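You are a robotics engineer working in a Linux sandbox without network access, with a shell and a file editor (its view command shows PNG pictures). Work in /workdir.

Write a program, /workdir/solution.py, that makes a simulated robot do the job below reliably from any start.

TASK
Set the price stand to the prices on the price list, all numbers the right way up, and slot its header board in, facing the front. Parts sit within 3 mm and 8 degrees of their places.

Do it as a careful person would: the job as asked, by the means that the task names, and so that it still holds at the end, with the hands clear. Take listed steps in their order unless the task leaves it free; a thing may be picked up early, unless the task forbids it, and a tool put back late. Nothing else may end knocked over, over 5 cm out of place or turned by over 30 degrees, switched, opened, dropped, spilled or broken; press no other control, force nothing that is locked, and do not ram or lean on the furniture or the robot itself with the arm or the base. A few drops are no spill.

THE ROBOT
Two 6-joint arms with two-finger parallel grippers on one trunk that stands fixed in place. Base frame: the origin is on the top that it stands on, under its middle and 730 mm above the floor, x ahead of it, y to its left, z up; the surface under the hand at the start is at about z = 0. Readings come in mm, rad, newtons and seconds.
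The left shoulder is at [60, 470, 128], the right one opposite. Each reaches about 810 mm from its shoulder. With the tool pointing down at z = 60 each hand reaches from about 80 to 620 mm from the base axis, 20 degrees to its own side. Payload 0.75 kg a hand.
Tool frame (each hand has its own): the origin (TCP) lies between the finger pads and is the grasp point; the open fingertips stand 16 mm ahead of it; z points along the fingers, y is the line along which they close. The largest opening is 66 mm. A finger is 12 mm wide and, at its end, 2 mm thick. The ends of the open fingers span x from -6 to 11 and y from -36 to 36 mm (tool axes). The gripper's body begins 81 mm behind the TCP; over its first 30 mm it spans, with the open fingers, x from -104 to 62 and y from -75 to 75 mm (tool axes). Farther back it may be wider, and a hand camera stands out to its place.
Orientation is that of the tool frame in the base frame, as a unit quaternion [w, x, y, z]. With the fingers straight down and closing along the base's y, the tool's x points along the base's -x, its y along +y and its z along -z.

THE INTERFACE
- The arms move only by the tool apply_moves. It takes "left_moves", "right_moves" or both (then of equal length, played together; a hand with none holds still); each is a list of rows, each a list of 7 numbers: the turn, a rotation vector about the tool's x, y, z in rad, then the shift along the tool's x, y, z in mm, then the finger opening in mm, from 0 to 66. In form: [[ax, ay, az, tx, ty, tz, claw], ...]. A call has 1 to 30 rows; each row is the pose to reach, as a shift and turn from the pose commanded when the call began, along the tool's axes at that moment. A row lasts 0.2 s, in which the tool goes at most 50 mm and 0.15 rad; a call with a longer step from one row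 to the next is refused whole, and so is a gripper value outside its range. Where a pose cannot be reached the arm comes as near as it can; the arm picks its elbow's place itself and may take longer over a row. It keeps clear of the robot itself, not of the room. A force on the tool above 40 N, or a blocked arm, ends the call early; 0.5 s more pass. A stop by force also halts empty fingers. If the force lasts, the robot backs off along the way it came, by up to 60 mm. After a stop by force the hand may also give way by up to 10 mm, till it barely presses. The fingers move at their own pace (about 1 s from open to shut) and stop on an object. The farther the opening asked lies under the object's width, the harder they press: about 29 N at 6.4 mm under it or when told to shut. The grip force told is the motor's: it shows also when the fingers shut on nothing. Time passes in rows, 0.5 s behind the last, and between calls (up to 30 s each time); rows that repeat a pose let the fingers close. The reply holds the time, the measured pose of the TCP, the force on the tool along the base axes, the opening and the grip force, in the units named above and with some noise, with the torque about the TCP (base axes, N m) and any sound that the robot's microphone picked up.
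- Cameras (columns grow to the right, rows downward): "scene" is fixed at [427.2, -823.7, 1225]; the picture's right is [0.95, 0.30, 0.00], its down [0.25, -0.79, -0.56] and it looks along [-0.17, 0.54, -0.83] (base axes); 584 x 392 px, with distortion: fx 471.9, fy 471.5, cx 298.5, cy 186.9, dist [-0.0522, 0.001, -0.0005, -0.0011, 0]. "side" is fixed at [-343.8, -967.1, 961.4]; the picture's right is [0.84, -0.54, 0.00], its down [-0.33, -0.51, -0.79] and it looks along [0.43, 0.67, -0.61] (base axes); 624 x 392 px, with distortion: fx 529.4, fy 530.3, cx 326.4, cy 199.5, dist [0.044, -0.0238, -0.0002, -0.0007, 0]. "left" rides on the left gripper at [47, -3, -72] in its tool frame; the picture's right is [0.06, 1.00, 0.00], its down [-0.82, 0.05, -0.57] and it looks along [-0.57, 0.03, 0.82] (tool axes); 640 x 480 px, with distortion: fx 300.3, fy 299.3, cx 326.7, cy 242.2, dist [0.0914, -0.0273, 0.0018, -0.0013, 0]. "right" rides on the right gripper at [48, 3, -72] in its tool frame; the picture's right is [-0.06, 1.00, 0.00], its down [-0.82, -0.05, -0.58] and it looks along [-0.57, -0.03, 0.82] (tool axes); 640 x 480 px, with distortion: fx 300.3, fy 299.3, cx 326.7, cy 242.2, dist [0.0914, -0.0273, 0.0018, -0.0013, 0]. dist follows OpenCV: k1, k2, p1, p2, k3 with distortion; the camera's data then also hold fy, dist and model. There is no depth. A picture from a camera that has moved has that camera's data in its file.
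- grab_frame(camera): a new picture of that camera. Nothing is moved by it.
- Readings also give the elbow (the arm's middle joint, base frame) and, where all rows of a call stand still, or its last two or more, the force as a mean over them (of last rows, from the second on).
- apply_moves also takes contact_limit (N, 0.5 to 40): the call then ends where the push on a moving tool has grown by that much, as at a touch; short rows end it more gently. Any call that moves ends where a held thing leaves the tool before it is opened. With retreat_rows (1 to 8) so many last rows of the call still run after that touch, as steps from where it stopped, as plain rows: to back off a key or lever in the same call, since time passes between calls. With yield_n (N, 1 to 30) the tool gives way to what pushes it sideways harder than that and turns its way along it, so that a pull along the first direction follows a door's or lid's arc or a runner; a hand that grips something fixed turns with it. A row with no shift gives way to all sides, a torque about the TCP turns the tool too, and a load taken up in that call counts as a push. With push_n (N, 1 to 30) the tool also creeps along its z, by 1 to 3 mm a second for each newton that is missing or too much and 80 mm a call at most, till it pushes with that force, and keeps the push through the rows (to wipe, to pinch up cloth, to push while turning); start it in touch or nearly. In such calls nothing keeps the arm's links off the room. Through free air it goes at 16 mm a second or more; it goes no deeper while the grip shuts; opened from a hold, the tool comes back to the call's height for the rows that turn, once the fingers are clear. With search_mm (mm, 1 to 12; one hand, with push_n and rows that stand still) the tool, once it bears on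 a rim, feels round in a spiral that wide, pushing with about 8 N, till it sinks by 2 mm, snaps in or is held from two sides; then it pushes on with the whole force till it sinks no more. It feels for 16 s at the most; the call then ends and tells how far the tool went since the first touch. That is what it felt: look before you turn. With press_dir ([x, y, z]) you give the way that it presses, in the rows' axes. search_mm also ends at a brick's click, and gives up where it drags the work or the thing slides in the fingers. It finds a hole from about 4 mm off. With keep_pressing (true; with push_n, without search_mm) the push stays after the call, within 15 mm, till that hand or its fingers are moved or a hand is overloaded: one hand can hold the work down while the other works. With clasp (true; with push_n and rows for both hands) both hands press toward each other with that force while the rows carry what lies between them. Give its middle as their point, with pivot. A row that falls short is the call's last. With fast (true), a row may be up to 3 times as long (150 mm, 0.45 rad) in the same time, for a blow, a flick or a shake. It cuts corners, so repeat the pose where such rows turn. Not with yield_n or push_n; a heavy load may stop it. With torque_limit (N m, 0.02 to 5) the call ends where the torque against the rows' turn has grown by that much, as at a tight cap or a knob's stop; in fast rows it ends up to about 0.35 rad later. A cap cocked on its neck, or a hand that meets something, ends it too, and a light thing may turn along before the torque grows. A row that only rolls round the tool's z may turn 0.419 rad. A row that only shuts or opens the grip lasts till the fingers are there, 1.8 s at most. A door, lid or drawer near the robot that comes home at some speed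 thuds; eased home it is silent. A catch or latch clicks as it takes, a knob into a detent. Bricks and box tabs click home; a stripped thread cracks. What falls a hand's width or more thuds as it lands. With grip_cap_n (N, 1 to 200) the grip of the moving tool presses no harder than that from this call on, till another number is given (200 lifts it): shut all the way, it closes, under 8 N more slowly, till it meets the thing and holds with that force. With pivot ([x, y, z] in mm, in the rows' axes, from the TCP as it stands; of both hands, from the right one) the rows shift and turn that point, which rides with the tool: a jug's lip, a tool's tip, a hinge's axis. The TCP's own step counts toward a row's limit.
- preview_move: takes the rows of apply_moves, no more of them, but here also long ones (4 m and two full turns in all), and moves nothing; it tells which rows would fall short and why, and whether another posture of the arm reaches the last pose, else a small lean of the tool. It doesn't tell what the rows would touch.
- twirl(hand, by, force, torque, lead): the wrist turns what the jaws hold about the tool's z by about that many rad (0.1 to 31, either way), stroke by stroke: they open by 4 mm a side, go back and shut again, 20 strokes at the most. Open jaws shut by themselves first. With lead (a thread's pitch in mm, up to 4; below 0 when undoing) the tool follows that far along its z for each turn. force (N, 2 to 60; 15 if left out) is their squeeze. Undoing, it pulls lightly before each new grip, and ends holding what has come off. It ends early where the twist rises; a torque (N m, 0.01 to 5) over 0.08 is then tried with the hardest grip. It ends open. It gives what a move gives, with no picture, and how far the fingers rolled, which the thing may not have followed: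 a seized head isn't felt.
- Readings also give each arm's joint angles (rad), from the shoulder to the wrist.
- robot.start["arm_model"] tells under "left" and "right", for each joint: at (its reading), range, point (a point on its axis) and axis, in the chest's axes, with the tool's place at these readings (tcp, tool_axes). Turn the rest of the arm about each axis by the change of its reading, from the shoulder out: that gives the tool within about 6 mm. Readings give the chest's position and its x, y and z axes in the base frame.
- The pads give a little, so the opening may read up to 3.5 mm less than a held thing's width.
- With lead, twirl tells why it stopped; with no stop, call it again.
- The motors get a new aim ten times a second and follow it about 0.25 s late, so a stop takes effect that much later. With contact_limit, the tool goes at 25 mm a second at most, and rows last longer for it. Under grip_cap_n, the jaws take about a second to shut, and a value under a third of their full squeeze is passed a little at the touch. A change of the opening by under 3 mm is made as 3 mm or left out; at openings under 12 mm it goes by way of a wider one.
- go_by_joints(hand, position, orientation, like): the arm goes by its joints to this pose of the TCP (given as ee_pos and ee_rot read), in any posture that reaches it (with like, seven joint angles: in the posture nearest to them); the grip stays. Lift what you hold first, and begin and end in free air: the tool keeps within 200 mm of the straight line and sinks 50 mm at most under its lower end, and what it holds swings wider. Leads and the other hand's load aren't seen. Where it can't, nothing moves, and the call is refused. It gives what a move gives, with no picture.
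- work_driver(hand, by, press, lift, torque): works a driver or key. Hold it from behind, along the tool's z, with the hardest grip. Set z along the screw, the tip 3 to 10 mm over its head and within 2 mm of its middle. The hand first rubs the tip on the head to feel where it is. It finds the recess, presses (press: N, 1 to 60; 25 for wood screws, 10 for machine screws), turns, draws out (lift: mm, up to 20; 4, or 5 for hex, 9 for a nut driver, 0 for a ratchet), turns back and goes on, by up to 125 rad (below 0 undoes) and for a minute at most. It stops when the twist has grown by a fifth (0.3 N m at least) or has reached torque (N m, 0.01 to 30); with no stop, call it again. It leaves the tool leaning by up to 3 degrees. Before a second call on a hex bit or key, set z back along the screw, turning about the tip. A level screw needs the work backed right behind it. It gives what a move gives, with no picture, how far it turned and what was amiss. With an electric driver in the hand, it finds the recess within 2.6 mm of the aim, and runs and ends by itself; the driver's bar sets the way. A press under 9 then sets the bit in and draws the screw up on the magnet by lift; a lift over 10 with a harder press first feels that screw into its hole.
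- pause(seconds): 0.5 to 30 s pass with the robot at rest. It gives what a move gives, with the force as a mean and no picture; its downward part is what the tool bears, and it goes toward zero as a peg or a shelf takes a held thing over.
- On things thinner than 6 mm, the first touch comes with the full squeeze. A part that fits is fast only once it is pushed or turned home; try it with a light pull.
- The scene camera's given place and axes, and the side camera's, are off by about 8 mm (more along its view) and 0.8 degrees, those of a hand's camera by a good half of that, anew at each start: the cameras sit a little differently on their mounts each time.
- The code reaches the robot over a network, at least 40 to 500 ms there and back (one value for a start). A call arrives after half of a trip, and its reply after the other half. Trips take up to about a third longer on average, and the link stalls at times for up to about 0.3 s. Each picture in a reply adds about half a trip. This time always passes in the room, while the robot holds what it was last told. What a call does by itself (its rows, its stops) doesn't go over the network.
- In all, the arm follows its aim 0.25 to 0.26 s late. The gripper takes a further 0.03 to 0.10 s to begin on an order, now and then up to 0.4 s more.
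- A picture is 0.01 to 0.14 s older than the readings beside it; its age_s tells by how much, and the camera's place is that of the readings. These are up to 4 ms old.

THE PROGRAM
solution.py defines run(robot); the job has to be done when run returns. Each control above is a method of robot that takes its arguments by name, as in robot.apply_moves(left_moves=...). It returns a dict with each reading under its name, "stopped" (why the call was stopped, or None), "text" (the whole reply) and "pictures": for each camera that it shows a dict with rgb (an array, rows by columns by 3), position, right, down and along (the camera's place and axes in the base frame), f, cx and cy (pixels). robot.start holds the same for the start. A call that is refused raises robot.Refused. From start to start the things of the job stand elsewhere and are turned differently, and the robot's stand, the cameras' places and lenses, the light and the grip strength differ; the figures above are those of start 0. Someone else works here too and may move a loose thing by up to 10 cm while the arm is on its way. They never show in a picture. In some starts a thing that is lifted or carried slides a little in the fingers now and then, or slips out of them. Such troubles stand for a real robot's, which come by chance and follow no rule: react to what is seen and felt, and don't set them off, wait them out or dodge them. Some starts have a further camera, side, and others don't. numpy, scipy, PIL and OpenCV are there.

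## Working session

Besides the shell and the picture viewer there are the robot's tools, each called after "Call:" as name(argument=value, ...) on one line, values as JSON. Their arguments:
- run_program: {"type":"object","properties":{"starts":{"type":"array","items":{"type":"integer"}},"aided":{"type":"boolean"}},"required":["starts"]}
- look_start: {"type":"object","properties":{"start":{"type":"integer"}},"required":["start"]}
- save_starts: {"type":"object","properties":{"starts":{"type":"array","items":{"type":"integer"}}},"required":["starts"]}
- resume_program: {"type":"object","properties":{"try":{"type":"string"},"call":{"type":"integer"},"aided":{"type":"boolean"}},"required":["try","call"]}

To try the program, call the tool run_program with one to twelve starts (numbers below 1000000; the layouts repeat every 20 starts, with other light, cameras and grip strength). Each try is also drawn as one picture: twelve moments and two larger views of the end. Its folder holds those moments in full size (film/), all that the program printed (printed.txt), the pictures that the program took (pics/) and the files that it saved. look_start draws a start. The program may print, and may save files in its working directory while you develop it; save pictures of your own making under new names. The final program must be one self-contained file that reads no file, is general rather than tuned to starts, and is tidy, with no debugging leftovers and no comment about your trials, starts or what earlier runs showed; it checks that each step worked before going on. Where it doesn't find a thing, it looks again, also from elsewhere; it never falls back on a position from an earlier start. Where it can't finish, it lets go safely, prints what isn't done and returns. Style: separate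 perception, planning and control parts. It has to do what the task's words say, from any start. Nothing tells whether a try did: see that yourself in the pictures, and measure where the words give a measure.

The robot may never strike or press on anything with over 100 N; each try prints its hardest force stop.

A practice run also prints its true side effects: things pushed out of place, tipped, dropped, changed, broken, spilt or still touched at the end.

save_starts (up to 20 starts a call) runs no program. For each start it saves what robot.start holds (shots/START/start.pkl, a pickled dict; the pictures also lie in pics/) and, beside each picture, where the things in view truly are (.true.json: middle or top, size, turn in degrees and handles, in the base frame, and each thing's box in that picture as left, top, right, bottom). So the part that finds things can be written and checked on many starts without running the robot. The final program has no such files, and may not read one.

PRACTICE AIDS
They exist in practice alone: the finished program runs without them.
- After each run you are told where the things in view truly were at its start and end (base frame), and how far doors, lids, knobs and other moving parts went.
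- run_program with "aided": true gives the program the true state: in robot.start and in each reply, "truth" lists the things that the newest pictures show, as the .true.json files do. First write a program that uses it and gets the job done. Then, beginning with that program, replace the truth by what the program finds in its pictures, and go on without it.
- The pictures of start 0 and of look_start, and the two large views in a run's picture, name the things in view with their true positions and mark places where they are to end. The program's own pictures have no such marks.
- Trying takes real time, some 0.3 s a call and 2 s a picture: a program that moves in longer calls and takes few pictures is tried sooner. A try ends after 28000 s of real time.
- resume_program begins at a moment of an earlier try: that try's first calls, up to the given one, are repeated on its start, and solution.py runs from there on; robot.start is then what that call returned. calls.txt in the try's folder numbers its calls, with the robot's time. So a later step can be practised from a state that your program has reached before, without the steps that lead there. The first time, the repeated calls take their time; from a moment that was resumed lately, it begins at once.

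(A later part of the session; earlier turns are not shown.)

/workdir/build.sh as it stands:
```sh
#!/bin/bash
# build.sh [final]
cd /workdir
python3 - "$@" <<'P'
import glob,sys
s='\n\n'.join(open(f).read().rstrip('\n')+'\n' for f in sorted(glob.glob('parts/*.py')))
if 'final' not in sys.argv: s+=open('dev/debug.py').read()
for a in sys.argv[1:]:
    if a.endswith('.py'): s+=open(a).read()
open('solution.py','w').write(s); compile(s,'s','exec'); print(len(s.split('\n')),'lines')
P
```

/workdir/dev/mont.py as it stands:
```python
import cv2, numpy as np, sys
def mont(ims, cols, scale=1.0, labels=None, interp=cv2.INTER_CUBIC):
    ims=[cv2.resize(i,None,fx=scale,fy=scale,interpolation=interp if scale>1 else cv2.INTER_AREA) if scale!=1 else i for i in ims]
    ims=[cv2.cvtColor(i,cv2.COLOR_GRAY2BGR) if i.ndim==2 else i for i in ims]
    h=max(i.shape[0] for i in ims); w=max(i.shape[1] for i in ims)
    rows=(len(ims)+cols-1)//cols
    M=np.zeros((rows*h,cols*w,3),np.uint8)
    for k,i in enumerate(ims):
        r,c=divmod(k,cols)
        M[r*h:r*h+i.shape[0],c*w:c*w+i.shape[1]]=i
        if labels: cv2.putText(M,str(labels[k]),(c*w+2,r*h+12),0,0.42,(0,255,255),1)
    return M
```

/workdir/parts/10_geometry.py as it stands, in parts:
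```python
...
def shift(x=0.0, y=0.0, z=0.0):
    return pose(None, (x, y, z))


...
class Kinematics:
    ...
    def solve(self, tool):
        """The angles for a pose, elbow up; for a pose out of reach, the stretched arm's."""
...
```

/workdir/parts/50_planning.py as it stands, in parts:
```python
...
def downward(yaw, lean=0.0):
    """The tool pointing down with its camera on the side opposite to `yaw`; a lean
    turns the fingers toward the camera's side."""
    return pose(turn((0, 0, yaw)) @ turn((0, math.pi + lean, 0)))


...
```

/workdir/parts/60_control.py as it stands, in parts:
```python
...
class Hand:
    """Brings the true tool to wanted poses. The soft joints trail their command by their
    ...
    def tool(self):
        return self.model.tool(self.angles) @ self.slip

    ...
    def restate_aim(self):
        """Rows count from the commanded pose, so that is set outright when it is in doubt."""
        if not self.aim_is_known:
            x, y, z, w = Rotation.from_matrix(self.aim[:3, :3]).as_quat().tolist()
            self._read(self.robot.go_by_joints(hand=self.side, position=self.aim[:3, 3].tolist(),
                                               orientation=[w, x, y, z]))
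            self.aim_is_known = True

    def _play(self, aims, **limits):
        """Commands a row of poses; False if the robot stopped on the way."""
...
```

```bash
cd /workdir && cut -c1-200 parts/35_glyphs.py; cat parts/36_blocks.py parts/37_list.py
```

```text
# ======================================================================
# Perception: the number blocks
# ======================================================================

# Outlines of the digits 0 to 9 on a block as seen from above, in tenths of a mm.
DIGIT_OUTLINES = [[np.array([point.split(",") for point in loop.split()], float) / 10 for loop in text.split("/")]
                  for text in (
    "7,86 -20,84 -36,76 -50,54 -54,32 -54,-2 -46,-34 -31,-52 -8,-59 13,-57 31,-48 44,-29 50,-4 48,37 42,61 27,79 "
    "/ -7,66 6,66 15,58 20,42 22,18 18,-23 12,-34 0,-39 -12,-38 -18,-32 -24,-21 -26,-3 -26,26 -24,49 -18,60",
    "-13,84 -44,64 -48,59 -48,53 -43,46 -18,61 -13,60 -10,57 -10,-36 -16,-40 -45,-41 -49,-44 -48,-54 -41,-59 "
    "52,-58 55,-52 53,-42 24,-40 18,-32 18,81 11,86",
    "-36,78 -50,63 -53,53 -51,47 -27,47 -16,62 2,66 16,58 20,51 18,36 6,21 -21,0 -46,-24 -55,-41 -54,-57 -44,-60 "
    "48,-59 52,-52 52,-43 49,-39 -16,-38 -18,-34 -10,-22 28,8 42,24 48,42 48,57 44,67 33,78 22,83 6,86 -16,85",
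    "-23,84 -44,71 -51,59 -52,52 -45,48 -30,48 -18,62 -9,66 4,66 14,61 20,47 16,35 4,26 -15,24 -18,14 -14,6 6,4 "
    "16,-2 22,-10 22,-25 15,-34 4,-38 -16,-36 -33,-19 -54,-21 -54,-31 -43,-46 -24,-56 8,-58 28,-54 44,-41 51,-24 "
    "48,-3 42,4 24,16 44,34 47,45 46,61 35,76 20,84 6,86",
    "10,87 2,81 -56,-2 -60,-12 -59,-24 -54,-28 9,-29 13,-34 14,-56 20,-59 36,-58 41,-52 42,-32 48,-28 61,-26 "
    "62,-13 56,-9 44,-8 41,-4 39,85 36,88 / 12,54 12,-6 0,-10 -32,-9 -34,-5 2,47 8,54",
    "-44,86 -48,74 -51,11 -48,8 -27,8 -11,16 7,16 20,7 24,-2 25,-12 20,-28 5,-38 -16,-36 -32,-21 -52,-23 -54,-25 "
    "-53,-33 -41,-48 -18,-57 9,-58 33,-49 46,-37 52,-23 53,-2 47,17 38,28 20,36 2,38 -21,32 -23,36 -22,60 -16,68 "
    "41,68 44,72 43,83 40,86",
    "15,86 -10,86 -30,77 -43,62 -51,37 -53,-4 -46,-30 -32,-48 -7,-59 16,-58 32,-52 46,-40 52,-25 54,-9 50,10 "
    "42,21 33,28 24,32 6,33 -9,30 -21,22 -25,25 -24,38 -20,52 -8,64 10,66 24,54 40,55 46,58 46,64 36,78 / -6,14 "
    "4,15 12,12 20,5 24,-5 22,-26 16,-34 7,-38 -9,-36 -17,-29 -22,-20 -22,1 -15,10",
    "49,84 -38,86 -52,82 -54,68 -50,64 16,64 22,61 20,54 1,28 -18,-5 -30,-47 -30,-56 -27,-59 -5,-60 0,-58 4,-27 "
    "10,-9 28,27 51,62 52,76",
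    "-25,84 -41,75 -52,60 -52,46 -50,36 -31,17 -46,6 -54,-4 -56,-13 -54,-33 -43,-48 -29,-55 -9,-59 25,-56 44,-44 "
    "52,-26 52,-9 47,2 26,16 44,33 48,43 47,60 36,76 20,84 -6,86 / -17,4 3,8 12,6 19,-1 23,-12 23,-23 20,-32 "
    "15,-37 3,-42 -13,-40 -22,-33 -26,-24 -26,-11 -24,-2 / -15,66 3,68 9,66 16,60 19,45 18,38 12,30 4,26 -5,26 "
    "-13,28 -20,34 -24,52 -20,61",
    "12,86 -8,86 -30,82 -44,72 -54,53 -55,36 -52,20 -46,8 -37,0 -25,-5 -10,-7 5,-4 18,4 22,1 22,-10 18,-24 12,-32"
    " 3,-38 -12,-38 -30,-25 -50,-29 -49,-35 -42,-47 -33,-53 -21,-58 4,-58 24,-52 40,-36 48,-16 51,16 49,42 46,54 "
    "32,76 / -11,66 0,67 9,64 16,56 20,48 22,36 18,22 12,16 3,12 -14,14 -22,21 -26,30 -24,54 -18,62",
)]
class BlockShape:
    """A number block. Its frame lies in its foot, y toward the high back edge; the digit
    is printed on the sloping top, with a red line along the low front edge."""

    HALF, FRONT, BACK, CHAMFER = 11.0, 23.0, 32.0, 1.5
    SLOPE = (BACK - FRONT) / (2 * HALF)
    LINE = np.array([(-7, -9.15), (7, -9.15), (7, -7.85), (-7, -7.85)])
    MIDDLE = np.array([0, 0, 14.0])

    def __init__(self):
        top = self.on_top(self.HALF * np.array([(-1, -1), (1, -1), (1, 1), (-1, 1)])) - 0.2 * UP
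        foot = top * (1, 1, 0)
        self.solid = Solid(foot, top)
        body = [(a, b, 8, kind, np.zeros(3), RED, [one, other])
                for a, b, one, other in Solid(foot + self.CHAMFER * UP, top).ridges() for kind in (OUTLINE, CREASE)]
        self.plain_edges = Edges(body)
        self.edges = [Edges(body + self._print_lines(loops + [self.LINE])) for loops in DIGIT_OUTLINES]
        self.spots = grid(np.linspace(-8.75, 8.75, 26), np.linspace(-9.8, 9.8, 29))
        self.prints = {blur: np.array([self._drawn(loops + [self.LINE], blur) for loops in DIGIT_OUTLINES])
                       for blur in (0.45, 0.9)}
        self.line_print = self._drawn([self.LINE], 0.8)
        inks = np.array([self._drawn(loops, 0.45) for loops in DIGIT_OUTLINES])
        self.ink_middle = (inks @ self.spots / inks.sum(1, keepdims=True)).mean(0)

    def on_top(self, spots):
        height = (self.FRONT + self.BACK) / 2 + self.SLOPE * spots[..., 1:] + 0.2
        return np.concatenate([spots, height], -1)

    def _print_lines(self, loops):
        normal, lines = self.solid.normals[1], []
        for loop in map(self.on_top, loops):
            for a, b in zip(loop, np.roll(loop, -1, 0)):
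                if norm(b - a) > 1.25:
                    lines.append((a, b, max(1, round(norm(b - a) / 2.2)), PRINTED,
                                  unit(np.cross(b - a, normal)), GREEN, [normal]))
        return lines

    def _drawn(self, loops, blur):
        canvas = np.zeros((240, 240), np.float32)
        cv2.fillPoly(canvas, [np.round(loop * 10 + 120).astype(np.int32) for loop in loops], 1)
        return sample(cv2.GaussianBlur(canvas, (0, 0), 10 * blur), self.spots * 10 + 120)

    def read(self, view, seen_as):
        """How well each digit matches the print on a block's top."""
        pixels = view.project(carry(seen_as, self.on_top(self.spots)))
        shown = view.shows(pixels)
        if shown.mean() < 0.7:
            return np.zeros(10)
        shade = sample(view.smooth, pixels[shown])[:, 1]
        light = np.column_stack([np.ones(shown.sum()), self.spots[shown]])
        bright = shade > np.median(shade)
        ink = -shade / np.maximum(light @ np.linalg.lstsq(light[bright], shade[bright], rcond=None)[0], 1)
        return np.max([standardised(prints[:, shown]) @ standardised(ink) for prints in self.prints.values()], 0)

    def _ink_marks(self, view):
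        """Where dark marks of a digit's size on a pale ground would lie on a block's top."""
        red = view.smooth[..., 0]
        ground = cv2.morphologyEx(view.smooth, cv2.MORPH_CLOSE, np.ones((15, 15)))
        pale = (ground[..., 0] > 60) & (ground[..., 1] > 0.78 * ground[..., 0])
        ink = ((red < 0.6 * ground[..., 0]) & pale & (view.covered == 0)).astype(np.uint8)
        _, _, stats, middles = cv2.connectedComponentsWithStats(ink)
        big = stats[:, cv2.CC_STAT_AREA] > 25
        return middles[1:][big[1:]], stats[1:, cv2.CC_STAT_AREA][big[1:]]

    def find(self, view, floor=0.0):
        """Upright blocks on a level `floor`, as (digit, how well it matches, Fit)."""
        marks, areas = self._ink_marks(view)
        found = []
        for mark, area in zip(marks, areas):
            spot, right, below = view.at_height([mark, mark + (1, 0), mark + (0, 1)],
                                                floor + self.on_top(self.ink_middle)[2])
            pixel_area = norm(np.cross(right - spot, below - spot))
            if 18 < area * pixel_area < 190 and pixel_area < 2.2:
                block = self._identify(view, spot)
                if block and all(norm((block[2].seen_as - other[2].seen_as)[:3, 3]) > 15 for other in found):
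                    found.append(block)
        return found

    def track(self, view, digit, guess, doubt, starts=(np.eye(4),), screens=()):
        """Fits a block near the pose `guess` in the camera's frame; None if it isn't there."""
        best = None
        for start in starts:
            fit = fit_edges(view, self.edges[digit], guess, doubt, (8, 5, 3, 2), screens, guess @ start)
            if len(fit.agreeing) >= 30 and fit.share > (best.share if best else 0.6):
                best = fit
                if fit.share > 0.85:
                    break
        return best

    def _identify(self, view, spot):
        to_camera, top = inverse(view.camera), self.on_top(self.spots)

        def likeness(trials):
            poses = [to_camera @ flat_pose(*spot[:2], yaw, spot[2]) @ shift(*-self.on_top(self.ink_middle + (x, y)))
                     for yaw, x, y in trials]
            colours = sample(view.smooth, view.project(np.array([carry(trial, top) for trial in poses])))
            digits = standardised(-colours[..., 1]) @ standardised(self.prints[0.9]).T
            line = standardised(colours[..., 0] - colours[..., 1]) @ standardised(self.line_print)
            return poses, digits + 0.3 * line[:, None]

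        yaws = np.arange(0, 360, 8) * DEG
        rough = likeness(grid(yaws, [0], [0]))[1].max(1)
        peaks = np.flatnonzero((rough >= np.roll(rough, 1)) & (rough > np.roll(rough, -1)) & (rough > 0.4))
        best = None
        for peak in sorted(peaks, key=lambda k: -rough[k])[:3]:
            poses, scores = likeness(grid(yaws[peak] + np.array([-6, 0, 6]) * DEG, (-0.8, 0, 0.8), (-1.2, 0, 1.2)))
            trial, digit = np.unravel_index(scores.argmax(), scores.shape)
            if scores.max() < 0.62:
                continue
            fit = Fit(poses[trial], None, None, None)
            for reaches in ((3, 2), (2,)):
                fit = fit_edges(view, self.edges[digit], poses[trial], spread((4, 4, 8), (10, 10, 12)), reaches,
                                start=fit.seen_as)
                matches = self.read(view, fit.seen_as)
                digit = int(matches.argmax())
            if matches[digit] > 0.86 and fit.share > 0.7 and (best is None or matches[digit] > best[1]):
                best = (digit, matches[digit], fit)
        return best


BLOCK = BlockShape()
# ======================================================================
# Perception: the price list and the header board
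# ======================================================================

def flattened(sights, frame, size, step):
    """The ink on a rectangle that lies round the origin of `frame`, from 0 to 1 and upright,
    taken from the sight (view, seen_as) that shows all of it best; None if none does."""
    xs, ys = (np.arange(-length / 2, length / 2, step) for length in size)
    points = grid(xs, -ys, [0]).reshape(len(xs), len(ys), 3).swapaxes(0, 1)
    options = [(view, view.project(carry(seen_as @ frame, points))) for view, seen_as in sights]
    options = [(view, pixels) for view, pixels in options if view.shows(pixels).all()]
    if not options:
        return None
    view, pixels = max(options, key=lambda option: np.linalg.svd(
        [np.diff(option[1], axis=axis).mean((0, 1)) for axis in (0, 1)], compute_uv=False)[1])
    shade = sample(view.smooth, pixels)[..., 1]
    return np.clip(1 - shade / np.percentile(shade, 85), 0, 1)


def signature(ink, size):
    """An inked figure cut out and scaled to a standard size, and its width over its height."""
    x, y, width, height = cv2.boundingRect((ink > 0.5 * ink.max()).astype(np.uint8))
    figure = cv2.resize(ink[y:y + height, x:x + width], size, interpolation=cv2.INTER_AREA)
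    return standardised(cv2.GaussianBlur(figure, (0, 0), 0.8).ravel()), width / height


def likeness(one, other):
    return one[0] @ other[0] - 0.5 * abs(math.log(one[1] / other[1]))


class PriceList(Shape):
    """The leaning card. Its frame lies on the table under its lower edge, y to the back;
    on its SHEET, y runs up the card."""

    NAME = "price list"
    HALF_WIDTH, LENGTH, LEAN = 210.5, 301.0, 30 * DEG
    SHEET = pose(turn((math.pi / 2 - LEAN, 0, 0))) @ shift(0, 4, 0)
    FACE = np.array([-0.87, 0, 0.5])
    LINES, RULE = (211.5, 168.0, 124.5, 81.0), 241.8
    DIGIT_COLUMNS, NAME_MIDDLE, NAME_SIZE = (105.5, 82.5, 59.5, 36.5), -97.0, (172.0, 40.0)

    def __init__(self):
        across, up, face = self.SHEET[:3, :3].T
        corners = carry(self.SHEET, [(x * self.HALF_WIDTH, y, 0) for y in (0, self.LENGTH) for x in (-1, 1)])
        strokes = [(-180, self.RULE, 180, self.RULE, 40)] + [(x, y - 10, x, y + 2, 3) for y in self.LINES
                                                             for x in (160.8, 171.2)]
        self.edges = Edges(rectangle(corners[0], corners[1] - corners[0], corners[2] - corners[0], 12, 1, RED)
                           + [(*carry(self.SHEET, [(x0, y0, 0), (x1, y1, 0)]), count, STROKE, np.zeros(3), -GREEN, [face])
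                              for x0, y0, x1, y1, count in strokes])
        prices = grid(self.DIGIT_COLUMNS[:3], self.LINES, [0])
        words = np.vstack([grid([-165, -145, -125, 140, 163], self.LINES, [0]), grid([-160, -100, -20], [268], [0])])
        self.probes = carry(self.SHEET, np.vstack([prices, words])).round()
        self.probe_weights = np.repeat([2.0, -1.0], [len(prices), len(words)])
        self.solid = Solid(*([low, high, high * (1, 1.5, 0)] for low, high in zip(corners[:2], corners[2:])))
        self.digits = []
        for loops in DIGIT_OUTLINES:
            canvas = np.zeros((240, 240), np.float32)
            cv2.fillPoly(canvas, [np.round(loop * (10, -10.8) + 120).astype(np.int32) for loop in loops], 1)
            self.digits.append(signature(canvas, (14, 20)))

    def evidence(self, view):
        """Red print on white counts for, black print against."""
        ground = cv2.morphologyEx(view.smooth, cv2.MORPH_CLOSE, np.ones((21, 21))) / view.white
        white = (ground[..., 1] > 60) & (ground[..., 2] > 0.85 * ground[..., 0])
        ink = (view.smooth[..., 1] < 0.65 * ground[..., 1]) & white
        return cv2.GaussianBlur(ink * np.where(view.redness > 0.15, 1, -1).astype(np.float32), (0, 0), 4)

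    def proves(self, fit):
        rule = self.edges.kind == STROKE
        return fit.share > 0.6 and len(fit.agreeing) >= 50 and rule[fit.agreeing].sum() >= 20

    def name(self, sights, line):
        ink = flattened(sights, self.SHEET @ shift(self.NAME_MIDDLE, line), self.NAME_SIZE, 1.0)
        return None if ink is None or ink.max() < 0.3 else signature(ink, (60, 14))

    def price(self, sights, line):
        """A line's digits from the units up; None unless all are clear."""
        digits = []
        for column in self.DIGIT_COLUMNS:
            ink = flattened(sights, self.SHEET @ shift(column, line), (23, 40), 0.5)
            if ink is None:
                return None
            if (ink > 0.3).mean() < 0.08:
                break
            figure = signature(ink, (14, 20))
            scores = np.array([likeness(figure, digit) for digit in self.digits])
            if scores.max() < max(0.7, np.sort(scores)[-2] + 0.04):
                return None
            digits.append(int(scores.argmax()))
        return digits or None


def read_prices(list_sights, stand_sights):
    """The digit for each hole (row, column), by matching the stand's labels to the list's
    names; None unless everything could be read."""
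    names = [LIST.name(list_sights, line) for line in LIST.LINES]
    prices = [LIST.price(list_sights, line) for line in LIST.LINES]
    labels = [flattened(stand_sights, STAND.label(row), np.subtract(STAND.LABEL, 4), 0.4) for row in range(STAND.ROWS)]
    if any(item is None for item in names + prices + labels):
        return None
    scores = np.array([[likeness(signature(label, (60, 14)), name) for name in names] for label in labels])
    rows, lines = linear_sum_assignment(-scores)
    if scores[rows, lines].min() < 0.45:
        return None
    return {(int(row), column): digit for row, line in zip(rows, lines) for column, digit in enumerate(prices[line])}


class Board(Shape):
    """The header board. Its frame lies in the foot of its tab, y to the back."""

    NAME = "header board"
    HALF_LENGTH, HALF_THICKNESS, HEIGHT, TAB_HALF_LENGTH, TAB_HEIGHT = 80.0, 2.5, 62.0, 60.0, 12.0
    REST_HEIGHT = 8.0

    def __init__(self):
        length, thickness = self.HALF_LENGTH, self.HALF_THICKNESS
        self.solid = Solid.box((-length, -thickness, self.TAB_HEIGHT), (length, thickness, self.HEIGHT))
        self.tab = Solid.box((-self.TAB_HALF_LENGTH, -thickness, 0), (self.TAB_HALF_LENGTH, thickness, self.TAB_HEIGHT))
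        self.holder = Solid.box((-75, -25, -self.REST_HEIGHT), (75, 25, 10))
        sheet = rectangle((2.2 - length, -thickness - 0.2, self.TAB_HEIGHT + 2.2), (155.6, 0, 0), (0, 0, 45.6), 4, 1, GREEN)
        self.edges = Edges(sheet + [(a, b, max(2, round(math.dist(a, b) / 6)), OUTLINE, one + other, GREEN, [one, other])
                                    for a, b, one, other in self.solid.ridges() if max(a[2], b[2]) > self.TAB_HEIGHT])
        face, foot = grid(np.linspace(-72, 72, 9), [-3], [18, 37, 56]), grid(np.linspace(-70, 70, 9), [-16], [10])
        self.probes, self.probe_weights = np.vstack([face, foot]), np.repeat([1.0, -2.0], [len(face), len(foot)])

    def evidence(self, view):
        return view.creaminess - view.woodness

    def proves(self, fit):
        sides = np.bincount(self.edges.group[fit.agreeing], minlength=4)[:4]
        return fit.share > 0.75 and sides[:2].min() >= 12 and sides[2:].max() >= 6


LIST, BOARD = PriceList(), Board()
```

```bash
cd /workdir && cat parts/40_world.py parts/45_scene.py
```

```text
# ======================================================================
# Perception: a map of the table, estimated together with the arms' errors
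# ======================================================================

class ArmModel:
    """Where an arm's tool and camera truly are at given joint readings. The errors are
    six joint offsets, a twist of the arm's foot and a twist of its hand."""

    SIZE = 18

    def __init__(self, kinematics, mount):
        self.kinematics, self.mount = kinematics, mount
        self.shoulder = pose(None, kinematics.shoulder)
        self.set_errors(np.zeros(self.SIZE))
        self.stiffness = np.diag(1 / np.repeat([0.06, 0.06, 0.015, 5, 0.02, 3], 3) ** 2)
        for waist, lift, bend, roll in grid((-0.8, 0.8), (0.0, 0.6), (1.0, 1.7), (-1.5, 1.5)):
            tool, slopes = self.slopes(np.array([waist, lift - 0.9, bend, 0, 2.47 - lift - bend, roll]))
            fingertip = (adjoint(inverse(tool)) @ slopes)[3:] / 25
            self.stiffness += fingertip.T @ fingertip

    def set_errors(self, errors):
        self.errors = errors
        self.foot = self.shoulder @ twist(errors[6:12]) @ inverse(self.shoulder)
        self.hand = twist(errors[12:])
        self.from_foot, self.from_hand = inverse(self.foot), inverse(self.hand)

    def tool(self, angles):
        return self.foot @ self.kinematics.tool(angles + self.errors[:6]) @ self.hand

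    def angles(self, tool):
        return self.kinematics.solve(self.from_foot @ tool @ self.from_hand) - self.errors[:6]

    def slopes(self, angles):
        """The tool's pose, and its twist in the base frame per unit of each error."""
        tool, points, axes = self.kinematics.chain(angles + self.errors[:6])
        tool = self.foot @ tool @ self.hand
        joints = adjoint(self.foot) @ np.hstack([axes, np.cross(points, axes)]).T
        return tool, np.hstack([joints, adjoint(self.shoulder), adjoint(tool)])


ON_TABLE = spread((0.05, 0.05, 60), (500, 500, 0.1))
VIEW_DOUBT = spread(0.2, 0.8)
FIT_DOUBT = spread(0.1, 0.2)


@dataclass(eq=False)
class Thing:
    """A thing on the table. Its kind is a block's digit or a name; `leeway` is the
    covariance with which it may lie off the pose `rest`."""
    kind: object
    rest: np.ndarray
    leeway: np.ndarray

    def __post_init__(self):
        self.place, self.present = self.rest, True


@dataclass(eq=False)
class Shot:
    """What one picture showed, as (thing, pose in the camera's frame, information)."""
    model: ArmModel
    angles: np.ndarray
    sightings: list = field(default_factory=list)
    slip: np.ndarray = field(default_factory=lambda: np.zeros(6))

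    @property
    def tool(self):
        return self.model.tool(self.angles) @ twist(self.slip)

    @property
    def camera(self):
        return self.tool @ self.model.mount

    def add(self, thing, fit):
        information = np.linalg.solve(np.eye(6) + fit.information @ FIT_DOUBT, fit.information)
        self.sightings.append((thing, fit.seen_as, information))


def levelled(frame, height=0.0):
    return flat_pose(frame[0, 3], frame[1, 3], yaw_of(frame), height)


class World:
    """A least-squares estimate of all things' places and both arms' errors."""

    GATE = 30.0

    def __init__(self, models):
        self.models, self.things, self.shots = models, [], []
        self.adjust()

    def _columns(self):
        columns, start = {}, 0
        for item, size in [(model, model.SIZE) for model in self.models] + [(thing, 6) for thing in self.things]:
            columns[item], start = np.arange(start, start + size), start + size
        return columns, start

    def _equations(self, shot):
        """A shot's normal equations, with the slip of its own camera solved out."""
        tool, slopes = shot.model.slopes(shot.angles)
        to_camera = inverse(tool @ twist(shot.slip) @ shot.model.mount)
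        moves = np.hstack([adjoint(tool), slopes])
        count = len(shot.sightings)
        jacobian = np.hstack([np.vstack([-adjoint(inverse(thing.place)) @ moves for thing, _, _ in shot.sightings]),
                              np.eye(6 * count)]).reshape(count, 6, -1)
        misses = np.array([untwist(inverse(seen_as) @ to_camera @ thing.place) for thing, seen_as, _ in shot.sightings])
        information = np.array([sighting[2] for sighting in shot.sightings])
        stiffness, weights, own = np.linalg.inv(VIEW_DOUBT), np.ones(count), jacobian[..., :6]
        for _ in range(3):
            weighted = (information * weights[:, None, None] @ own).reshape(-1, 6).T
            loose = np.linalg.solve(weighted @ own.reshape(-1, 6) + 1e-3 * stiffness, -weighted @ misses.ravel())
            left = misses + own @ loose
            weights = 1 / (1 + np.einsum("ki,kij,kj->k", left, information, left) / 25)
        weighted = (information * weights[:, None, None] @ jacobian).reshape(6 * count, -1).T
        matrix, pull = weighted @ jacobian.reshape(6 * count, -1), -weighted @ misses.ravel()
        pull[:6] -= stiffness @ shot.slip
        slip = np.linalg.solve(matrix[:6, :6] + stiffness, np.column_stack([pull[:6], matrix[:6, 6:]]))
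        return matrix[6:, 6:] - matrix[6:, :6] @ slip[:, 1:], pull[6:] - matrix[6:, :6] @ slip[:, 0], slip

    def adjust(self, rounds=1):
        self.columns, size = self._columns()
        for _ in range(rounds):
            matrix, pull, slips = np.zeros((size, size)), np.zeros(size), []
            parts = [(self.columns[model], model.stiffness, -model.stiffness @ model.errors) for model in self.models]
            for thing in self.things:
                stiffness = np.linalg.inv(thing.leeway)
                parts.append((self.columns[thing], stiffness, stiffness @ untwist(inverse(thing.place) @ thing.rest)))
            for shot in self.shots:
                if shot.sightings:
                    columns = np.concatenate([self.columns[shot.model]] + [self.columns[s[0]] for s in shot.sightings])
                    *part, slip = self._equations(shot)
                    parts.append((columns, *part))
                    slips.append((shot, columns, slip))
            for columns, part_matrix, part_pull in parts:
                matrix[np.ix_(columns, columns)] += part_matrix
                pull[columns] += part_pull
            self.covariance = np.linalg.inv(matrix)
            step = self.covariance @ pull
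            for model in self.models:
                model.set_errors(model.errors + step[self.columns[model]])
            for thing in self.things:
                thing.place = thing.place @ twist(step[self.columns[thing]])
            for shot, columns, slip in slips:
                shot.slip = shot.slip + slip[:, 0] - slip[:, 1:] @ step[columns]

    def camera_doubt(self, shot):
        """The covariance of a shot's camera, before what it shows is taken into account."""
        tool, slopes = shot.model.slopes(shot.angles)
        slopes, columns = adjoint(inverse(tool @ shot.model.mount)) @ slopes, self.columns[shot.model]
        return slopes @ self.covariance[np.ix_(columns, columns)] @ slopes.T + 4 * VIEW_DOUBT

    def enter(self, shot, finds):
        """Maps finds (kind, Fit); each joins a known thing that it can well be."""
        known = [thing for thing in self.things if thing.present]
        new = [Thing(kind, levelled(shot.camera @ fit.seen_as), ON_TABLE) for kind, fit in finds]
        for thing, (_, fit) in zip(new, finds):
            shot.add(thing, fit)
        self.things += new
        self.adjust(2)
        pairs = [(one, other) for one in new for other in known
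                 if one.kind == other.kind and close(one.place, other.place, 50, 20)]
        same = max((self._pairing(pairs, first) for first in pairs), key=lambda result: result[0], default=(0, {}))[1]
        shot.sightings = [(same.get(thing, thing), *rest) for thing, *rest in shot.sightings]
        self.things = [thing for thing in self.things if thing not in same]
        self.adjust()
        return [same.get(thing, thing) for thing in new]

    def _pairing(self, pairs, first):
        """Takes the `first` pair to be one thing, then ever the pair that fits best."""
        difference = np.zeros((len(pairs), 3, len(self.covariance)))
        for rows, (one, other) in zip(difference, pairs):
            rows[:, self.columns[one][2:5]], rows[:, self.columns[other][2:5]] = np.eye(3), -np.eye(3)
        difference = difference.reshape(3 * len(pairs), -1)
        doubt = difference @ self.covariance @ difference.T + np.diag(np.tile([1.5 * DEG, 1, 1], len(pairs)) ** 2)
        gaps = np.concatenate([untwist(inverse(other.place) @ one.place)[2:5] for one, other in pairs])
        rows = {pair: slice(3 * k, 3 * k + 3) for k, pair in enumerate(pairs)}
        merit, same, choices = 0.0, {}, [first]
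        while choices:
            misfits = [gaps[rows[pair]] @ np.linalg.solve(doubt[rows[pair], rows[pair]], gaps[rows[pair]])
                       for pair in choices]
            if min(misfits) > self.GATE:
                break
            one, other = choices[np.argmin(misfits)]
            merit, same[one], taken = merit + self.GATE - min(misfits), other, rows[one, other]
            gain = doubt[:, taken] @ np.linalg.inv(doubt[taken, taken])
            gaps, doubt = gaps - gain @ gaps[taken], doubt - gain @ doubt[taken]
            choices = [(one, other) for one, other in pairs if one not in same and other not in same.values()]
        return merit, same
class Scene:
    """What is known of the table: the map, the pictures behind it, and the work done so far."""

    LEEWAY = {STAND: ON_TABLE, BOARD: spread((1, 0.2, 60), (500, 500, 0.3))}

    def __init__(self, models):
        self.world = World(models)
        self.sights = []
        self.fixtures = {}
        self.list_place = None
        self.seated = {}
        self.holder_place = None

    @property
    def stand(self):
        return self.fixtures[STAND].place

    @property
    def blocks(self):
        return [thing for thing in self.world.things if thing.present and not isinstance(thing.kind, Shape)]

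    def views(self, count=0):
        """The latest pictures, with the best estimate of where they were taken from."""
        for view, shot in self.sights[-count:]:
            view.camera = shot.camera
        return [view for view, _ in self.sights[-count:]]

    def solids(self, but=()):
        """All that stands on the table, as (solid, pose)."""
        solids = [(BLOCK.solid, thing.place) for thing in self.blocks if thing not in but]
        if STAND in self.fixtures:
            solids += [(BLOCK.solid, self.stand @ STAND.seat(hole)) for hole in self.seated if hole not in but]
            solids += [(step, self.stand) for step in STAND.steps if STAND not in but]
        if BOARD in self.fixtures and BOARD not in but:
            solids.append((BOARD.solid, self.fixtures[BOARD].place))
        for solid, place in ((BOARD.holder, self.holder_place), (LIST.solid, self.list_place)):
            if place is not None:
                solids.append((solid, place))
        return solids

    def screens(self, but=(), held=()):
        return [(solid, place, 1.0) for solid, place in self.solids(but) + list(held)]

    def take_in(self, view, shot, held=()):
        """Adds a picture to the map; `held` are the solids in the hand."""
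        self.world.shots.append(shot)
        self.sights = self.sights[-23:] + [(view, shot)]
        view.camera = shot.camera
        doubt = self.world.camera_doubt(shot)
        for shape in list(self.fixtures):
            self._follow(shape, view, shot, doubt, held)
        self.world.adjust()
        view.camera = shot.camera
        finds = []
        for digit, _, fit in BLOCK.find(view):
            place = view.camera @ fit.seen_as
            height_doubt = math.sqrt(doubt_of(fit.seen_as, doubt)[5, 5]) + (norm(fit.seen_as[:3, 3]) / 150) ** 2
            if abs(place[2, 3]) < 1.5 + 3 * height_doubt and tilt_of(place) < 14 * DEG and not self.on_stand(place):
                finds.append((digit, fit))
        seen = self.world.enter(shot, finds)
        view.camera = shot.camera
        for thing in self.blocks:
            if thing not in seen and any(close(thing.place, other.place, 20, 180) for other in seen):
                thing.present = False
        return seen

    def on_stand(self, place):
        return STAND in self.fixtures and np.abs(carry(inverse(self.stand), place[:3, 3])[:2]).max() < STAND.HALF_DEPTH

    def _follow(self, shape, view, shot, camera_doubt, held):
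        """Sights a fixture again; if it has been shifted, it is mapped anew."""
        thing = self.fixtures[shape]
        guess = inverse(view.camera) @ thing.place
        doubt = doubt_of(guess, camera_doubt)
        fit = shape.track(view, thing.place, doubt + spread((0.1, 0.1, 1.5), (3, 3, 0.1)), (12, 8, 4, 2),
                          self.screens([shape], held))
        if fit is None or fit.share < 0.75:
            return
        miss = untwist(inverse(guess) @ fit.seen_as)
        if miss @ np.linalg.solve(doubt + np.linalg.inv(fit.information + np.eye(6) * 1e-2), miss) > 40:
            thing = self.map_anew(shape, view.camera @ fit.seen_as)
        shot.add(thing, fit)

    def map_anew(self, shape, place):
        if shape in self.fixtures:
            self.fixtures[shape].present = False
        self.fixtures[shape] = Thing(shape, levelled(place, shape.REST_HEIGHT), self.LEEWAY[shape])
        self.world.things.append(self.fixtures[shape])
        if shape is BOARD:
            self.holder_place = self.fixtures[shape].place
        return self.fixtures[shape]

    def find(self, shape, count=0):
        """Looks for a large thing anywhere in the latest pictures."""
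        views, screens = self.views(count), self.screens([shape]) if shape is not LIST else ()
        trials = [[shape.track(view, place, spread((1.5, 1.5, 4), (9, 9, 4)), (16, 10, 6, 3, 2), screens)
                   for view in views] for place in shape.candidates(views, 3)]
        fits = max(trials, key=lambda fits: sum(len(fit.agreeing) * fit.share ** 6 for fit in fits if fit), default=[])
        good = [(view, shot, fit) for (view, shot), fit in zip(self.sights[-count:], fits) if fit and fit.share > 0.8]
        if sum(len(fit.agreeing) for _, _, fit in good) < 70:
            return False
        view, _, fit = max(good, key=lambda sight: len(sight[2].agreeing) / norm(sight[2].seen_as[:3, 3]))
        place = view.camera @ fit.seen_as
        if shape is LIST:
            self.list_place = levelled(place)
            return True
        thing = self.map_anew(shape, place)
        for view, shot, fit in good:
            if close(view.camera @ fit.seen_as, place, 15, 6):
                shot.add(thing, fit)
        self.world.adjust(3)
        return True

    def prices(self):
        views = self.views()
        fits = [(view, LIST.track(view, self.list_place, spread(1.5, 6), (12, 6, 3, 2))) for view in views]
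        return read_prices([(view, fit.seen_as) for view, fit in fits if fit and fit.share > 0.75],
                           [(view, seen_as) for view, shot in self.sights
                            for thing, seen_as, _ in shot.sightings if thing.kind is STAND])

    def as_last_seen(self, thing):
        """A thing's place according to the latest picture alone; None if it isn't in it."""
        shot = self.sights[-1][1]
        for other, seen_as, information in shot.sightings:
            if other is thing:
                miss = untwist(inverse(thing.place) @ shot.camera @ seen_as)
                stiffness = np.linalg.inv(spread((0.3, 0.3, 1), (1.5, 1.5, 0.7)))
                return thing.place @ twist(np.linalg.solve(information + stiffness, information @ miss))
        return None

    def block_in_hole(self, hole, digit):
        """Whether the latest picture shows this digit seated in the hole."""
        view, stand = self.sights[-1][0], self.as_last_seen(self.fixtures[STAND])
        if stand is None:
            return False
        seat = stand @ STAND.seat(hole)
        screens = [(solid, inverse(seat) @ place, 0.0) for solid, place in self.solids([hole])
                   if solid is BLOCK.solid] + [(Solid.box((-60, -60, 0), (60, 60, STAND.HOLE_DEPTH)), np.eye(4), 1.0)]
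        fit = BLOCK.track(view, digit, inverse(view.camera) @ seat, spread(3, 3), screens=screens)
        return (fit is not None and close(view.camera @ fit.seen_as, seat, 2.2, 5)
                and BLOCK.read(view, fit.seen_as).argmax() == digit)
```

```bash
cd /workdir && cat parts/50_planning.py dev/rv.py dev/lib.py dev/plot.py; ls runs dev
```

```text
# ======================================================================
# Planning: room for the hand, grips and paths
# ======================================================================

def finger_solid(side):
    return Solid(*([(x, side * y, z) for x, y in ((x0, y0), (x1, y0), (x1, y1), (x0, y1))]
                   for x0, x1, y0, y1, z in ((-2.6, 7.4, 0, 2.2, TIP_REACH), (-31, 33, 6, 37, -66))))


FINGERS = {side: finger_solid(side) for side in (-1, 1)}
HAND_BODY = [Solid.box((-28, -80, -115), (28, 80, -68)), Solid.box((25, -15, -102), (64, 15, -72)),
             Solid(*([(x, y, z) for x, z in ((-30, -95), (-97, -92), (-124, -135), (-85, -160), (-30, -160))]
                     for y in (-30, 30))),
             Solid.box((-42, -42, -240), (42, 42, -112))]
BODY_MARGIN = 7.0
OPEN = 66.0
ROBOT_BODY = [(solid, np.eye(4)) for solid in (
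    Solid.box((-48, -48, 0), (48, 48, 95)), Solid.box((-80, -30, 95), (28, 30, 500)),
    Solid.box((-45, 365, 0), (165, 575, 30)), Solid.box((-45, -575, 0), (165, -365, 30)),
    Solid.box((-20, 390, 30), (140, 550, 170)), Solid.box((-20, -550, 30), (140, -390, 170)))]


def hand_solids(tool, opening):
    """The hand's parts as (solid, pose, the extra room it wants)."""
    return ([(FINGERS[side], tool @ shift(0, side * opening / 2, 0), 0.0) for side in FINGERS]
            + [(solid, tool, BODY_MARGIN) for solid in HAND_BODY])


class Room:
    """The obstacles above the table."""

    AMPLE = 25.0

    def __init__(self, solids):
        self.solids = solids + ROBOT_BODY
        self.middles = np.array([carry(place, solid.middle) for solid, place in self.solids])
        self.radii = np.array([solid.radius for solid, _ in self.solids])
        self.inverses = [inverse(place) for _, place in self.solids]

    def clearance(self, parts, table=True):
        """The least distance of some parts (solid, pose, margin) from the obstacles and the table."""
        least = self.AMPLE
        for part, place, margin in parts:
            if table:
                least = min(least, carry(place, part.corners)[:, 2].min() - margin)
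            to_part = inverse(place)
            for k in np.flatnonzero(part.distance(carry(to_part, self.middles)) - self.radii - margin < least):
                solid, where = self.solids[k]
                relative = self.inverses[k] @ place
                if (carry(relative, part.corners) @ solid.normals.T - solid.offsets).min(0).max() - margin < least:
                    least = min(least, solid.distance(carry(relative, part.wire)).min() - margin,
                                part.distance(carry(to_part @ where, solid.wire)).min() - margin)
        return least


def strain(model, tool, least_slack=16):
    """A cost that rises as the arm nears the ends of its range; infinite beyond them."""
    kinematics, angles = model.kinematics, model.angles(tool)
    slack = kinematics.slack(angles)
    play = min((angles - kinematics.limits[:, 0]).min(), (kinematics.limits[:, 1] - angles).min(), angles[4] - 0.25)
    if slack < least_slack or play < least_slack / 200:
        return math.inf
    return max(0, 1 - slack / 60) ** 2 + max(0, 1 - play / 0.35) ** 2


def downward(yaw, lean=0.0):
    """The tool pointing down with its camera on the side opposite to `yaw`; a lean
    turns the fingers toward the camera's side."""
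    return pose(turn((0, 0, yaw)) @ turn((0, math.pi + lean, 0)))


def lean_of(tool):
    return math.pi - tilt_of(tool)


@dataclass(eq=False)
class Hold:
    """A way to hold a thing: the tool's pose in its frame, and how much worse than the best it is."""
    tool: np.ndarray
    cost: float


@dataclass
class Grip:
    """A hold that an arm can take, or let go of, at some place."""
    model: ArmModel
    hold: Hold
    opening: float
    cost: float


BLOCK_HOLDS = [Hold(shift(0, 0, 14 + 6.5 * math.cos(lean)) @ downward(quarter * math.pi / 2, lean)
                    @ shift(-PAD_MIDDLE, 0, -11), 0.6 * (quarter % 2))
               for quarter in range(4) for lean in np.arange(-180, 180, 7.5) * DEG]
TAKING, LEAVING = (42, 35, 29), (34, 29)


def grips(models, room, place, holds, openings, rise=55):
    """All grips that are in reach and have room at a thing's place, the best first."""
    found = []
    for hold in holds:
        tool = place @ hold.tool
        if lean_of(tool) > 54 * DEG:
            continue
        strains = [strain(model, tool) for model in models]
        strains = [cost + strain(model, raised(tool, rise), 8) if cost < math.inf else cost
                   for model, cost in zip(models, strains)]
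        if min(strains) == math.inf:
            continue
        for opening in openings:
            clearance = room.clearance(hand_solids(tool, opening))
            if clearance > (1.0 if opening == openings[-1] else 3.0):
                cost = hold.cost + (lean_of(tool) / 0.6) ** 2 + (openings[0] - opening) / 20 + 0.5 / clearance
                found += [Grip(model, hold, opening, cost + extra)
                          for model, extra in zip(models, strains) if extra < math.inf]
                break
    return sorted(found, key=lambda grip: grip.cost)


@dataclass
class Transfer:
    """One carry. With `via`, it ends at that place on the table instead of the goal."""
    take: Grip
    leave: Grip
    cost: float
    via: np.ndarray = None


def direct_transfer(takes, leaves):
    matching = {(grip.model, grip.hold): grip for grip in leaves}
    return min((Transfer(take, leave, take.cost + leave.cost) for take in takes
                if (leave := matching.get((take.model, take.hold)))), key=lambda plan: plan.cost, default=None)


def free_spots(room):
    """Places on the table that have room for a block, and the cost of using each."""
    spots = []
    for x, y in grid(np.arange(120, 441, 32), np.arange(-320, 321, 32)):
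        clearance = room.clearance([(Solid.box((-16, -16, 0), (16, 16, 30)), flat_pose(x, y, 0, 0), 0.0)], table=False)
        if clearance > 12:
            spots.append((x, y, (room.AMPLE - clearance) / 20))
    return spots


def relayed_transfer(room, place, takes, leaves):
    """The best carry to a place on the table from which the block can go straight to its goal."""
    options = []
    for x, y, spot_cost in free_spots(room):
        spot_cost += math.dist((x, y), place[:2, 3]) / 1000
        for yaw in np.arange(0, 360, 45) * DEG:
            options.append((spot_cost, flat_pose(x, y, yaw)))
    vias = np.array([via for _, via in options])
    costs = np.array([cost for cost, _ in options])
    for side in (takes, leaves):
        costs = costs + np.min([grip.cost + rough_cost(grip.model, vias @ grip.hold.tool) for grip in side], 0,
                               initial=math.inf)
    best = None
    for k in np.argsort(costs)[:60]:
        if costs[k] >= (best.cost - 0.3 if best else math.inf):
            break
        legs = [direct_transfer(side[:12], grips(list({grip.model for grip in side[:12]}), room, vias[k],
                                                 {grip.hold for grip in side[:12]}, openings))
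                for side, openings in ((takes, LEAVING), (leaves, TAKING))]
        if all(legs):
            cost = legs[0].cost + legs[1].cost + options[k][0]
            if best is None or cost < best.cost:
                best = Transfer(legs[0].take, legs[0].leave, cost, vias[k])
    return best


def rough_cost(model, tools):
    """The cost of lean and stretch for many tool poses at once."""
    kinematics = model.kinematics
    wrists = tools[:, :3, 3] - tools[:, :3, :3] @ kinematics.hand
    slack = kinematics.upper + kinematics.fore - norm(wrists - kinematics.shoulder, axis=1)
    lean = np.arccos(np.clip(-tools[:, 2, 2], -1, 1))
    return np.where((slack > 25) & (lean < 54 * DEG), (lean / 0.6) ** 2 + 2 * np.maximum(0, 1 - slack / 65) ** 2, math.inf)


def sweep(model, start, end):
    """Tool poses from start to end: the TCP goes straight, and the wrist turns as its joints allow."""
    first, last = model.angles(start), model.angles(end)
    count = 1 + int(max(math.dist(start[:3, 3], end[:3, 3]) / 20, np.abs(last - first).max() / 0.12))
    tools = []
    for part in np.arange(1, count + 1) / count:
        turned = model.tool(first + part * (last - first))
        tools.append(pose(turned[:3, :3], (1 - part) * start[:3, 3] + part * end[:3, 3]))
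    return tools


def within_reach(model, tool):
    """The pose, drawn toward the shoulder if the arm would have to be fully stretched."""
    inward = unit((model.kinematics.shoulder - tool[:3, 3]) * (1, 1, 0))
    for _ in range(40):
        if model.kinematics.slack(model.angles(tool)) >= 7:
            break
        tool = shift(*(4 * inward)) @ tool
    return tool


def plan_path(model, room, start, end, parts_at):
    """The lowest clear path up, across and down; `parts_at` gives the moving solids at a tool pose."""
    needed = min(14.0, max(room.clearance(parts_at(end)) - 2, 3.0))
    lowest = min(start[2, 3], end[2, 3])
    turning_place = (290, math.copysign(190, model.kinematics.shoulder[1]))
    options = [(lowest + rise, False) for rise in (0, 15, 30, 45, 60, 80, 110)] + [(max(lowest, z), True) for z in (150, 220)]
    for height, detour in options:
        stops = [within_reach(model, raised(tool, max(0, height - tool[2, 3]))) for tool in (start, end)]
        if detour:
            stops[1:1] = [pose(tool[:3, :3], (*turning_place, height)) for tool in (start, end)]
        across = [tool for one, other in zip(stops, stops[1:]) for tool in sweep(model, one, other)]
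        if all(room.clearance(parts_at(tool)) >= needed and strain(model, tool, 2) < math.inf for tool in across):
            return sweep(model, start, stops[0]) + across + sweep(model, stops[-1], end)
    return None


def viewpoint(model, room, now, target, sight, distance, spot=(0, -0.42, 1)):
    """A tool pose from which the camera has `target` near the line of sight `spot`, looking
    as nearly along `sight` as the arm allows; None if there is none."""
    ray = model.mount[:3, :3] @ unit(np.array(spot, float))
    options = []
    for yaw, lean, side in grid(np.arange(0, 360, 30), (-50, -35, -20, -5, 10, 25), (-25, 0, 25)) * DEG:
        turned = downward(yaw, lean) @ pose(turn((side, 0, 0)))
        tool = shift(*target) @ turned @ shift(*-(model.mount[:3, 3] + distance * ray))
        off = math.acos(np.clip(turned[:3, :3] @ ray @ sight, -1, 1))
        options.append(((off / 0.4) ** 2 + lean_of(tool) ** 2 + 0.3 * apart(tool, now)[1], tool))
    for cost, tool in sorted(options, key=lambda option: option[0]):
        if cost < 8 and strain(model, tool) < 0.6 and room.clearance(hand_solids(tool, OPEN)) > 20:
            return tool
    return None
from lib import *
def rundir(r): return glob.glob(f'/workdir/runs/{r}')[0]
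def views(run,ids=None):
    D=pickle.load(open(rundir(run)+'/views.pkl','rb')); out=[]
    for i,d in enumerate(D['views']):
        if ids is not None and i not in ids and i-len(D['views']) not in ids: continue
        p=dict(d['pic']); p['rgb']=cv2.imdecode(p['rgb'],1)[...,::-1]; v=View(p); v.i=i; v.d=d; v.camera=d['camera']; v.white=d['white']; cover_fingers(v,d['mount'],d['width'],4); out.append(v)
    return out
def bgr(v): return np.ascontiguousarray(v.rgb.astype(np.uint8)[...,::-1])
def draw(v,edges,fit,scale=2,im=None):
    if im is None: im=cv2.resize(bgr(v),None,fx=scale,fy=scale,interpolation=cv2.INTER_CUBIC)
    px=(v.project(carry(fit.seen_as,edges.points))+.5)*scale-.5
    for k in fit.visible: cv2.circle(im,tuple((px[k]*16).round().astype(int).tolist()),20,(0,255,0) if k in fit.agreeing else (0,0,255),-1,cv2.LINE_AA,4)
    return im
def scene_at(run,i):
    D=pickle.load(open(rundir(run)+'/views.pkl','rb')); M={}
    for d in D['views']:
        if d['side'] not in M: M[d['side']]=m=ArmModel(Kinematics(D['start']['arm_model'][d['side']],128),d['mount']); m.set_errors(d['errors'])
    S=Scene([M['right'],M['left']]); d=D['views'][i]
    for k,p in d['things']:
        if k==STAND.NAME: S.map_anew(STAND,p)
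        elif k==BOARD.NAME: S.map_anew(BOARD,p)
        else: S.world.things.append(Thing(int(k) if k.isdigit() else None,p,ON_TABLE))
    S.seated=d['seated']; S.list_place=d['list_place']; S.holder_place=d['holder']; return S,M,d
if __name__=='__main__':
    V=views(sys.argv[1],[int(a) for a in sys.argv[4:]] or None)
    cv2.imwrite('/workdir/v/a.png',mont([bgr(v) for v in V],int(sys.argv[2]),float(sys.argv[3]),[v.i for v in V]))
import glob,pickle,sys,os,json,time
os.environ['OPENBLAS_NUM_THREADS']='1'
for _f in sorted(glob.glob('/workdir/parts/*.py')): exec(compile(open(_f).read(),_f,'exec'))
from mont import mont
np.set_printoptions(suppress=True,linewidth=200,precision=3)
import cv2,numpy as np
COL=[(200,0,0),(0,0,220),(0,150,0),(0,140,200),(150,0,150),(0,0,0),(150,150,0)]
def plot(series,title='',w=500,h=330,line=False):
    xs=np.concatenate([np.asarray(s[0],float) for s in series]); ys=np.concatenate([np.asarray(s[1],float) for s in series]); im=np.full((h,w,3),255,np.uint8)
    x0,x1,y0,y1=xs.min(),xs.max()+1e-9,ys.min(),ys.max()+1e-9
    X=lambda x:int(35+(x-x0)/(x1-x0)*(w-45)); Y=lambda y:int(h-20-(y-y0)/(y1-y0)*(h-38))
    def ticks(a,b):
        s=10**np.floor(np.log10((b-a)/5)); s*=next(m for m in(1,2,5,10) if (b-a)/(s*m)<=10); return np.arange(np.ceil(a/s),np.floor(b/s)+1)*s
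    for t in ticks(x0,x1): cv2.line(im,(X(t),15),(X(t),h-18),(215,)*3); cv2.putText(im,f'{t:g}',(X(t)-8,h-5),0,.35,(0,0,0))
    for t in ticks(y0,y1): cv2.line(im,(32,Y(t)),(w-8,Y(t)),(215,)*3); cv2.putText(im,f'{t:g}',(1,Y(t)+4),0,.35,(0,0,0))
    for k,(a,b) in enumerate(series):
        P=[(X(x),Y(y)) for x,y in zip(a,b)]
        for p in P: cv2.circle(im,p,2,COL[k%7],-1)
        if line: cv2.polylines(im,[np.array(P)],False,COL[k%7])
    cv2.putText(im,title,(40,12),0,.45,(0,0,0)); return im
dev:
an1.py
blocks.pkl
boards.pkl
calib.pkl
cams.pkl
data.py
debug.py
faces.pkl
fing.py
fing2.py
fit0.py
fit1.py
fit2.py
fit2b.py
geo.py
glyphs.py
lib.py
lists.pkl
mont.py
plot.py
probe_head.py
rect1.py
rv.py
showlog.py
standfit.pkl
stands.pkl
t10.py
t11.py
t12.py
t13.py
t2.py
t3.py
t4.py
t5.py
t6.py
t7.py
t8.py
t9.py
t_block.py
t_cal.py
t_cal2.py
t_stand.py
t_world.py
templ.py

runs:
002_start2
003_start2
004_start2
005_start0
005_start14
005_start17
005_start18
005_start4
005_start9
006_start2
007_start2
008_start2
```

```bash
cd /workdir && cat > dev/p_servo.py <<'E'

def _run(robot):
    h=Hand(robot,'right'); K=h.kinematics; R=[]
    h.restate_aim()
    def play(tag,qs):
        h._play([K.tool(q) for q in qs]); r=_CALLS[-1][2]
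        R.append((tag,qs[-1],np.array(r['right_joint angles'])[K.USED]*K.sign+K.zero,np.array(r['right_ee_pos']),np.array(r['right_force']),r['time_s']))
    for P in (shift(300,-60,150)@downward(math.pi/2), ):
        q=K.solve(P); q0=K.solve(h.aim)
        play('go',[q0+(q-q0)*t for t in np.linspace(0.05,1,20)])
        for k in range(4): play('zero1',[q])
        for k in range(3): play('zero10',[q]*10)
        d=np.array([1,-1,-1,1,1,1])*1e-3
        for k in list(range(2,41,2))+list(range(38,-1,-2)): play('ramp',[q+d*k]*2)
        rng=np.random.default_rng(0)
        A=np.array([6,12,8,3,3,5])*1e-3
        for k in range(6):
            play('off',[q+rng.normal(size=6)*0.02]*2)
            play('dither',[q+A*a for a in (2,2,-1.6,-1.6,1.35,1.35,-1.15,-1.15,1,1,-.85,-.85,.7,.7,-.5,-.5,0,0)])
        for k in range(8):
            e=rng.normal(size=6)*0.003*(k>3)
            play('oneway',[q+e-A*a for a in (4,4,3,2,1.3,.7,.3,.1,0,0)])
        for k in range(8):
            e=rng.normal(size=6)*0.003*(k>3)
            play('onewayfast',[q+e-A*a for a in (4,4,2,0,0)])
    _pk.dump(R,open('R.pkl','wb'))
E
./build.sh dev/p_servo.py
```

```text
1967 lines
```

Call:
run_program(starts=[2], aided=true)

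```text
start 2: the program ran to its end; ended at 126 s after 77 calls; force stops 0; side effects: none; picture: runs/009_start2/film.png
truly, at the start (base frame, mm): price stand middle [275.0, -7.0, 28.0], turned -80.0 degrees; number two block middle [126.0, -278.0, 16.0], turned -97.0 degrees; number seven block middle [357.0, -275.0, 16.0], turned -11.0 degrees; number zero block middle [401.0, -326.0, 16.0], turned -96.0 degrees; number three block middle [403.0, 242.0, 16.0], turned -46.0 degrees; number two block middle [269.0, 158.0, 16.0], turned -175.0 degrees; number zero block middle [230.0, -175.0, 16.0], turned -9.0 degrees; number eight block middle [337.0, 174.0, 16.0], turned -86.0 degrees; number six block middle [178.0, 163.0, 16.0], turned 26.0 degrees; number zero block middle [175.0, 271.0, 16.0], turned -9.0 degrees; number one block middle [146.0, -208.0, 16.0], turned -38.0 degrees; number zero block middle [400.0, 150.0, 16.0], turned 172.0 degrees; number eight block middle [298.0, -209.0, 16.0], turned -123.0 degrees; number zero block middle [242.0, -248.0, 16.0], turned -99.0 degrees; header board middle [528.0, -222.0, 39.0], turned -58.0 degrees; number nine block middle [345.0, -165.0, 16.0], turned -89.0 degrees
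truly, at the end (base frame, mm): price stand middle [275.0, -7.0, 28.0], turned -80.0 degrees; number two block middle [126.0, -278.0, 16.0], turned -97.0 degrees; number seven block middle [357.0, -275.0, 16.0], turned -11.0 degrees; number zero block middle [401.0, -326.0, 16.0], turned -96.0 degrees; number three block middle [403.0, 242.0, 16.0], turned -46.0 degrees; number two block middle [269.0, 158.0, 16.0], turned -175.0 degrees; number zero block middle [230.0, -175.0, 16.0], turned -9.0 degrees; number eight block middle [337.0, 174.0, 16.0], turned -86.0 degrees; number six block middle [178.0, 163.0, 16.0], turned 26.0 degrees; number zero block middle [175.0, 271.0, 16.0], turned -9.0 degrees; number one block middle [146.0, -208.0, 16.0], turned -38.0 degrees; number zero block middle [400.0, 150.0, 16.0], turned 172.0 degrees; number eight block middle [298.0, -209.0, 16.0], turned -123.0 degrees; number zero block middle [242.0, -248.0, 16.0], turned -99.0 degrees; header board middle [528.0, -222.0, 39.0], turned -58.0 degrees; number nine block middle [345.0, -165.0, 16.0], turned -89.0 degrees
```

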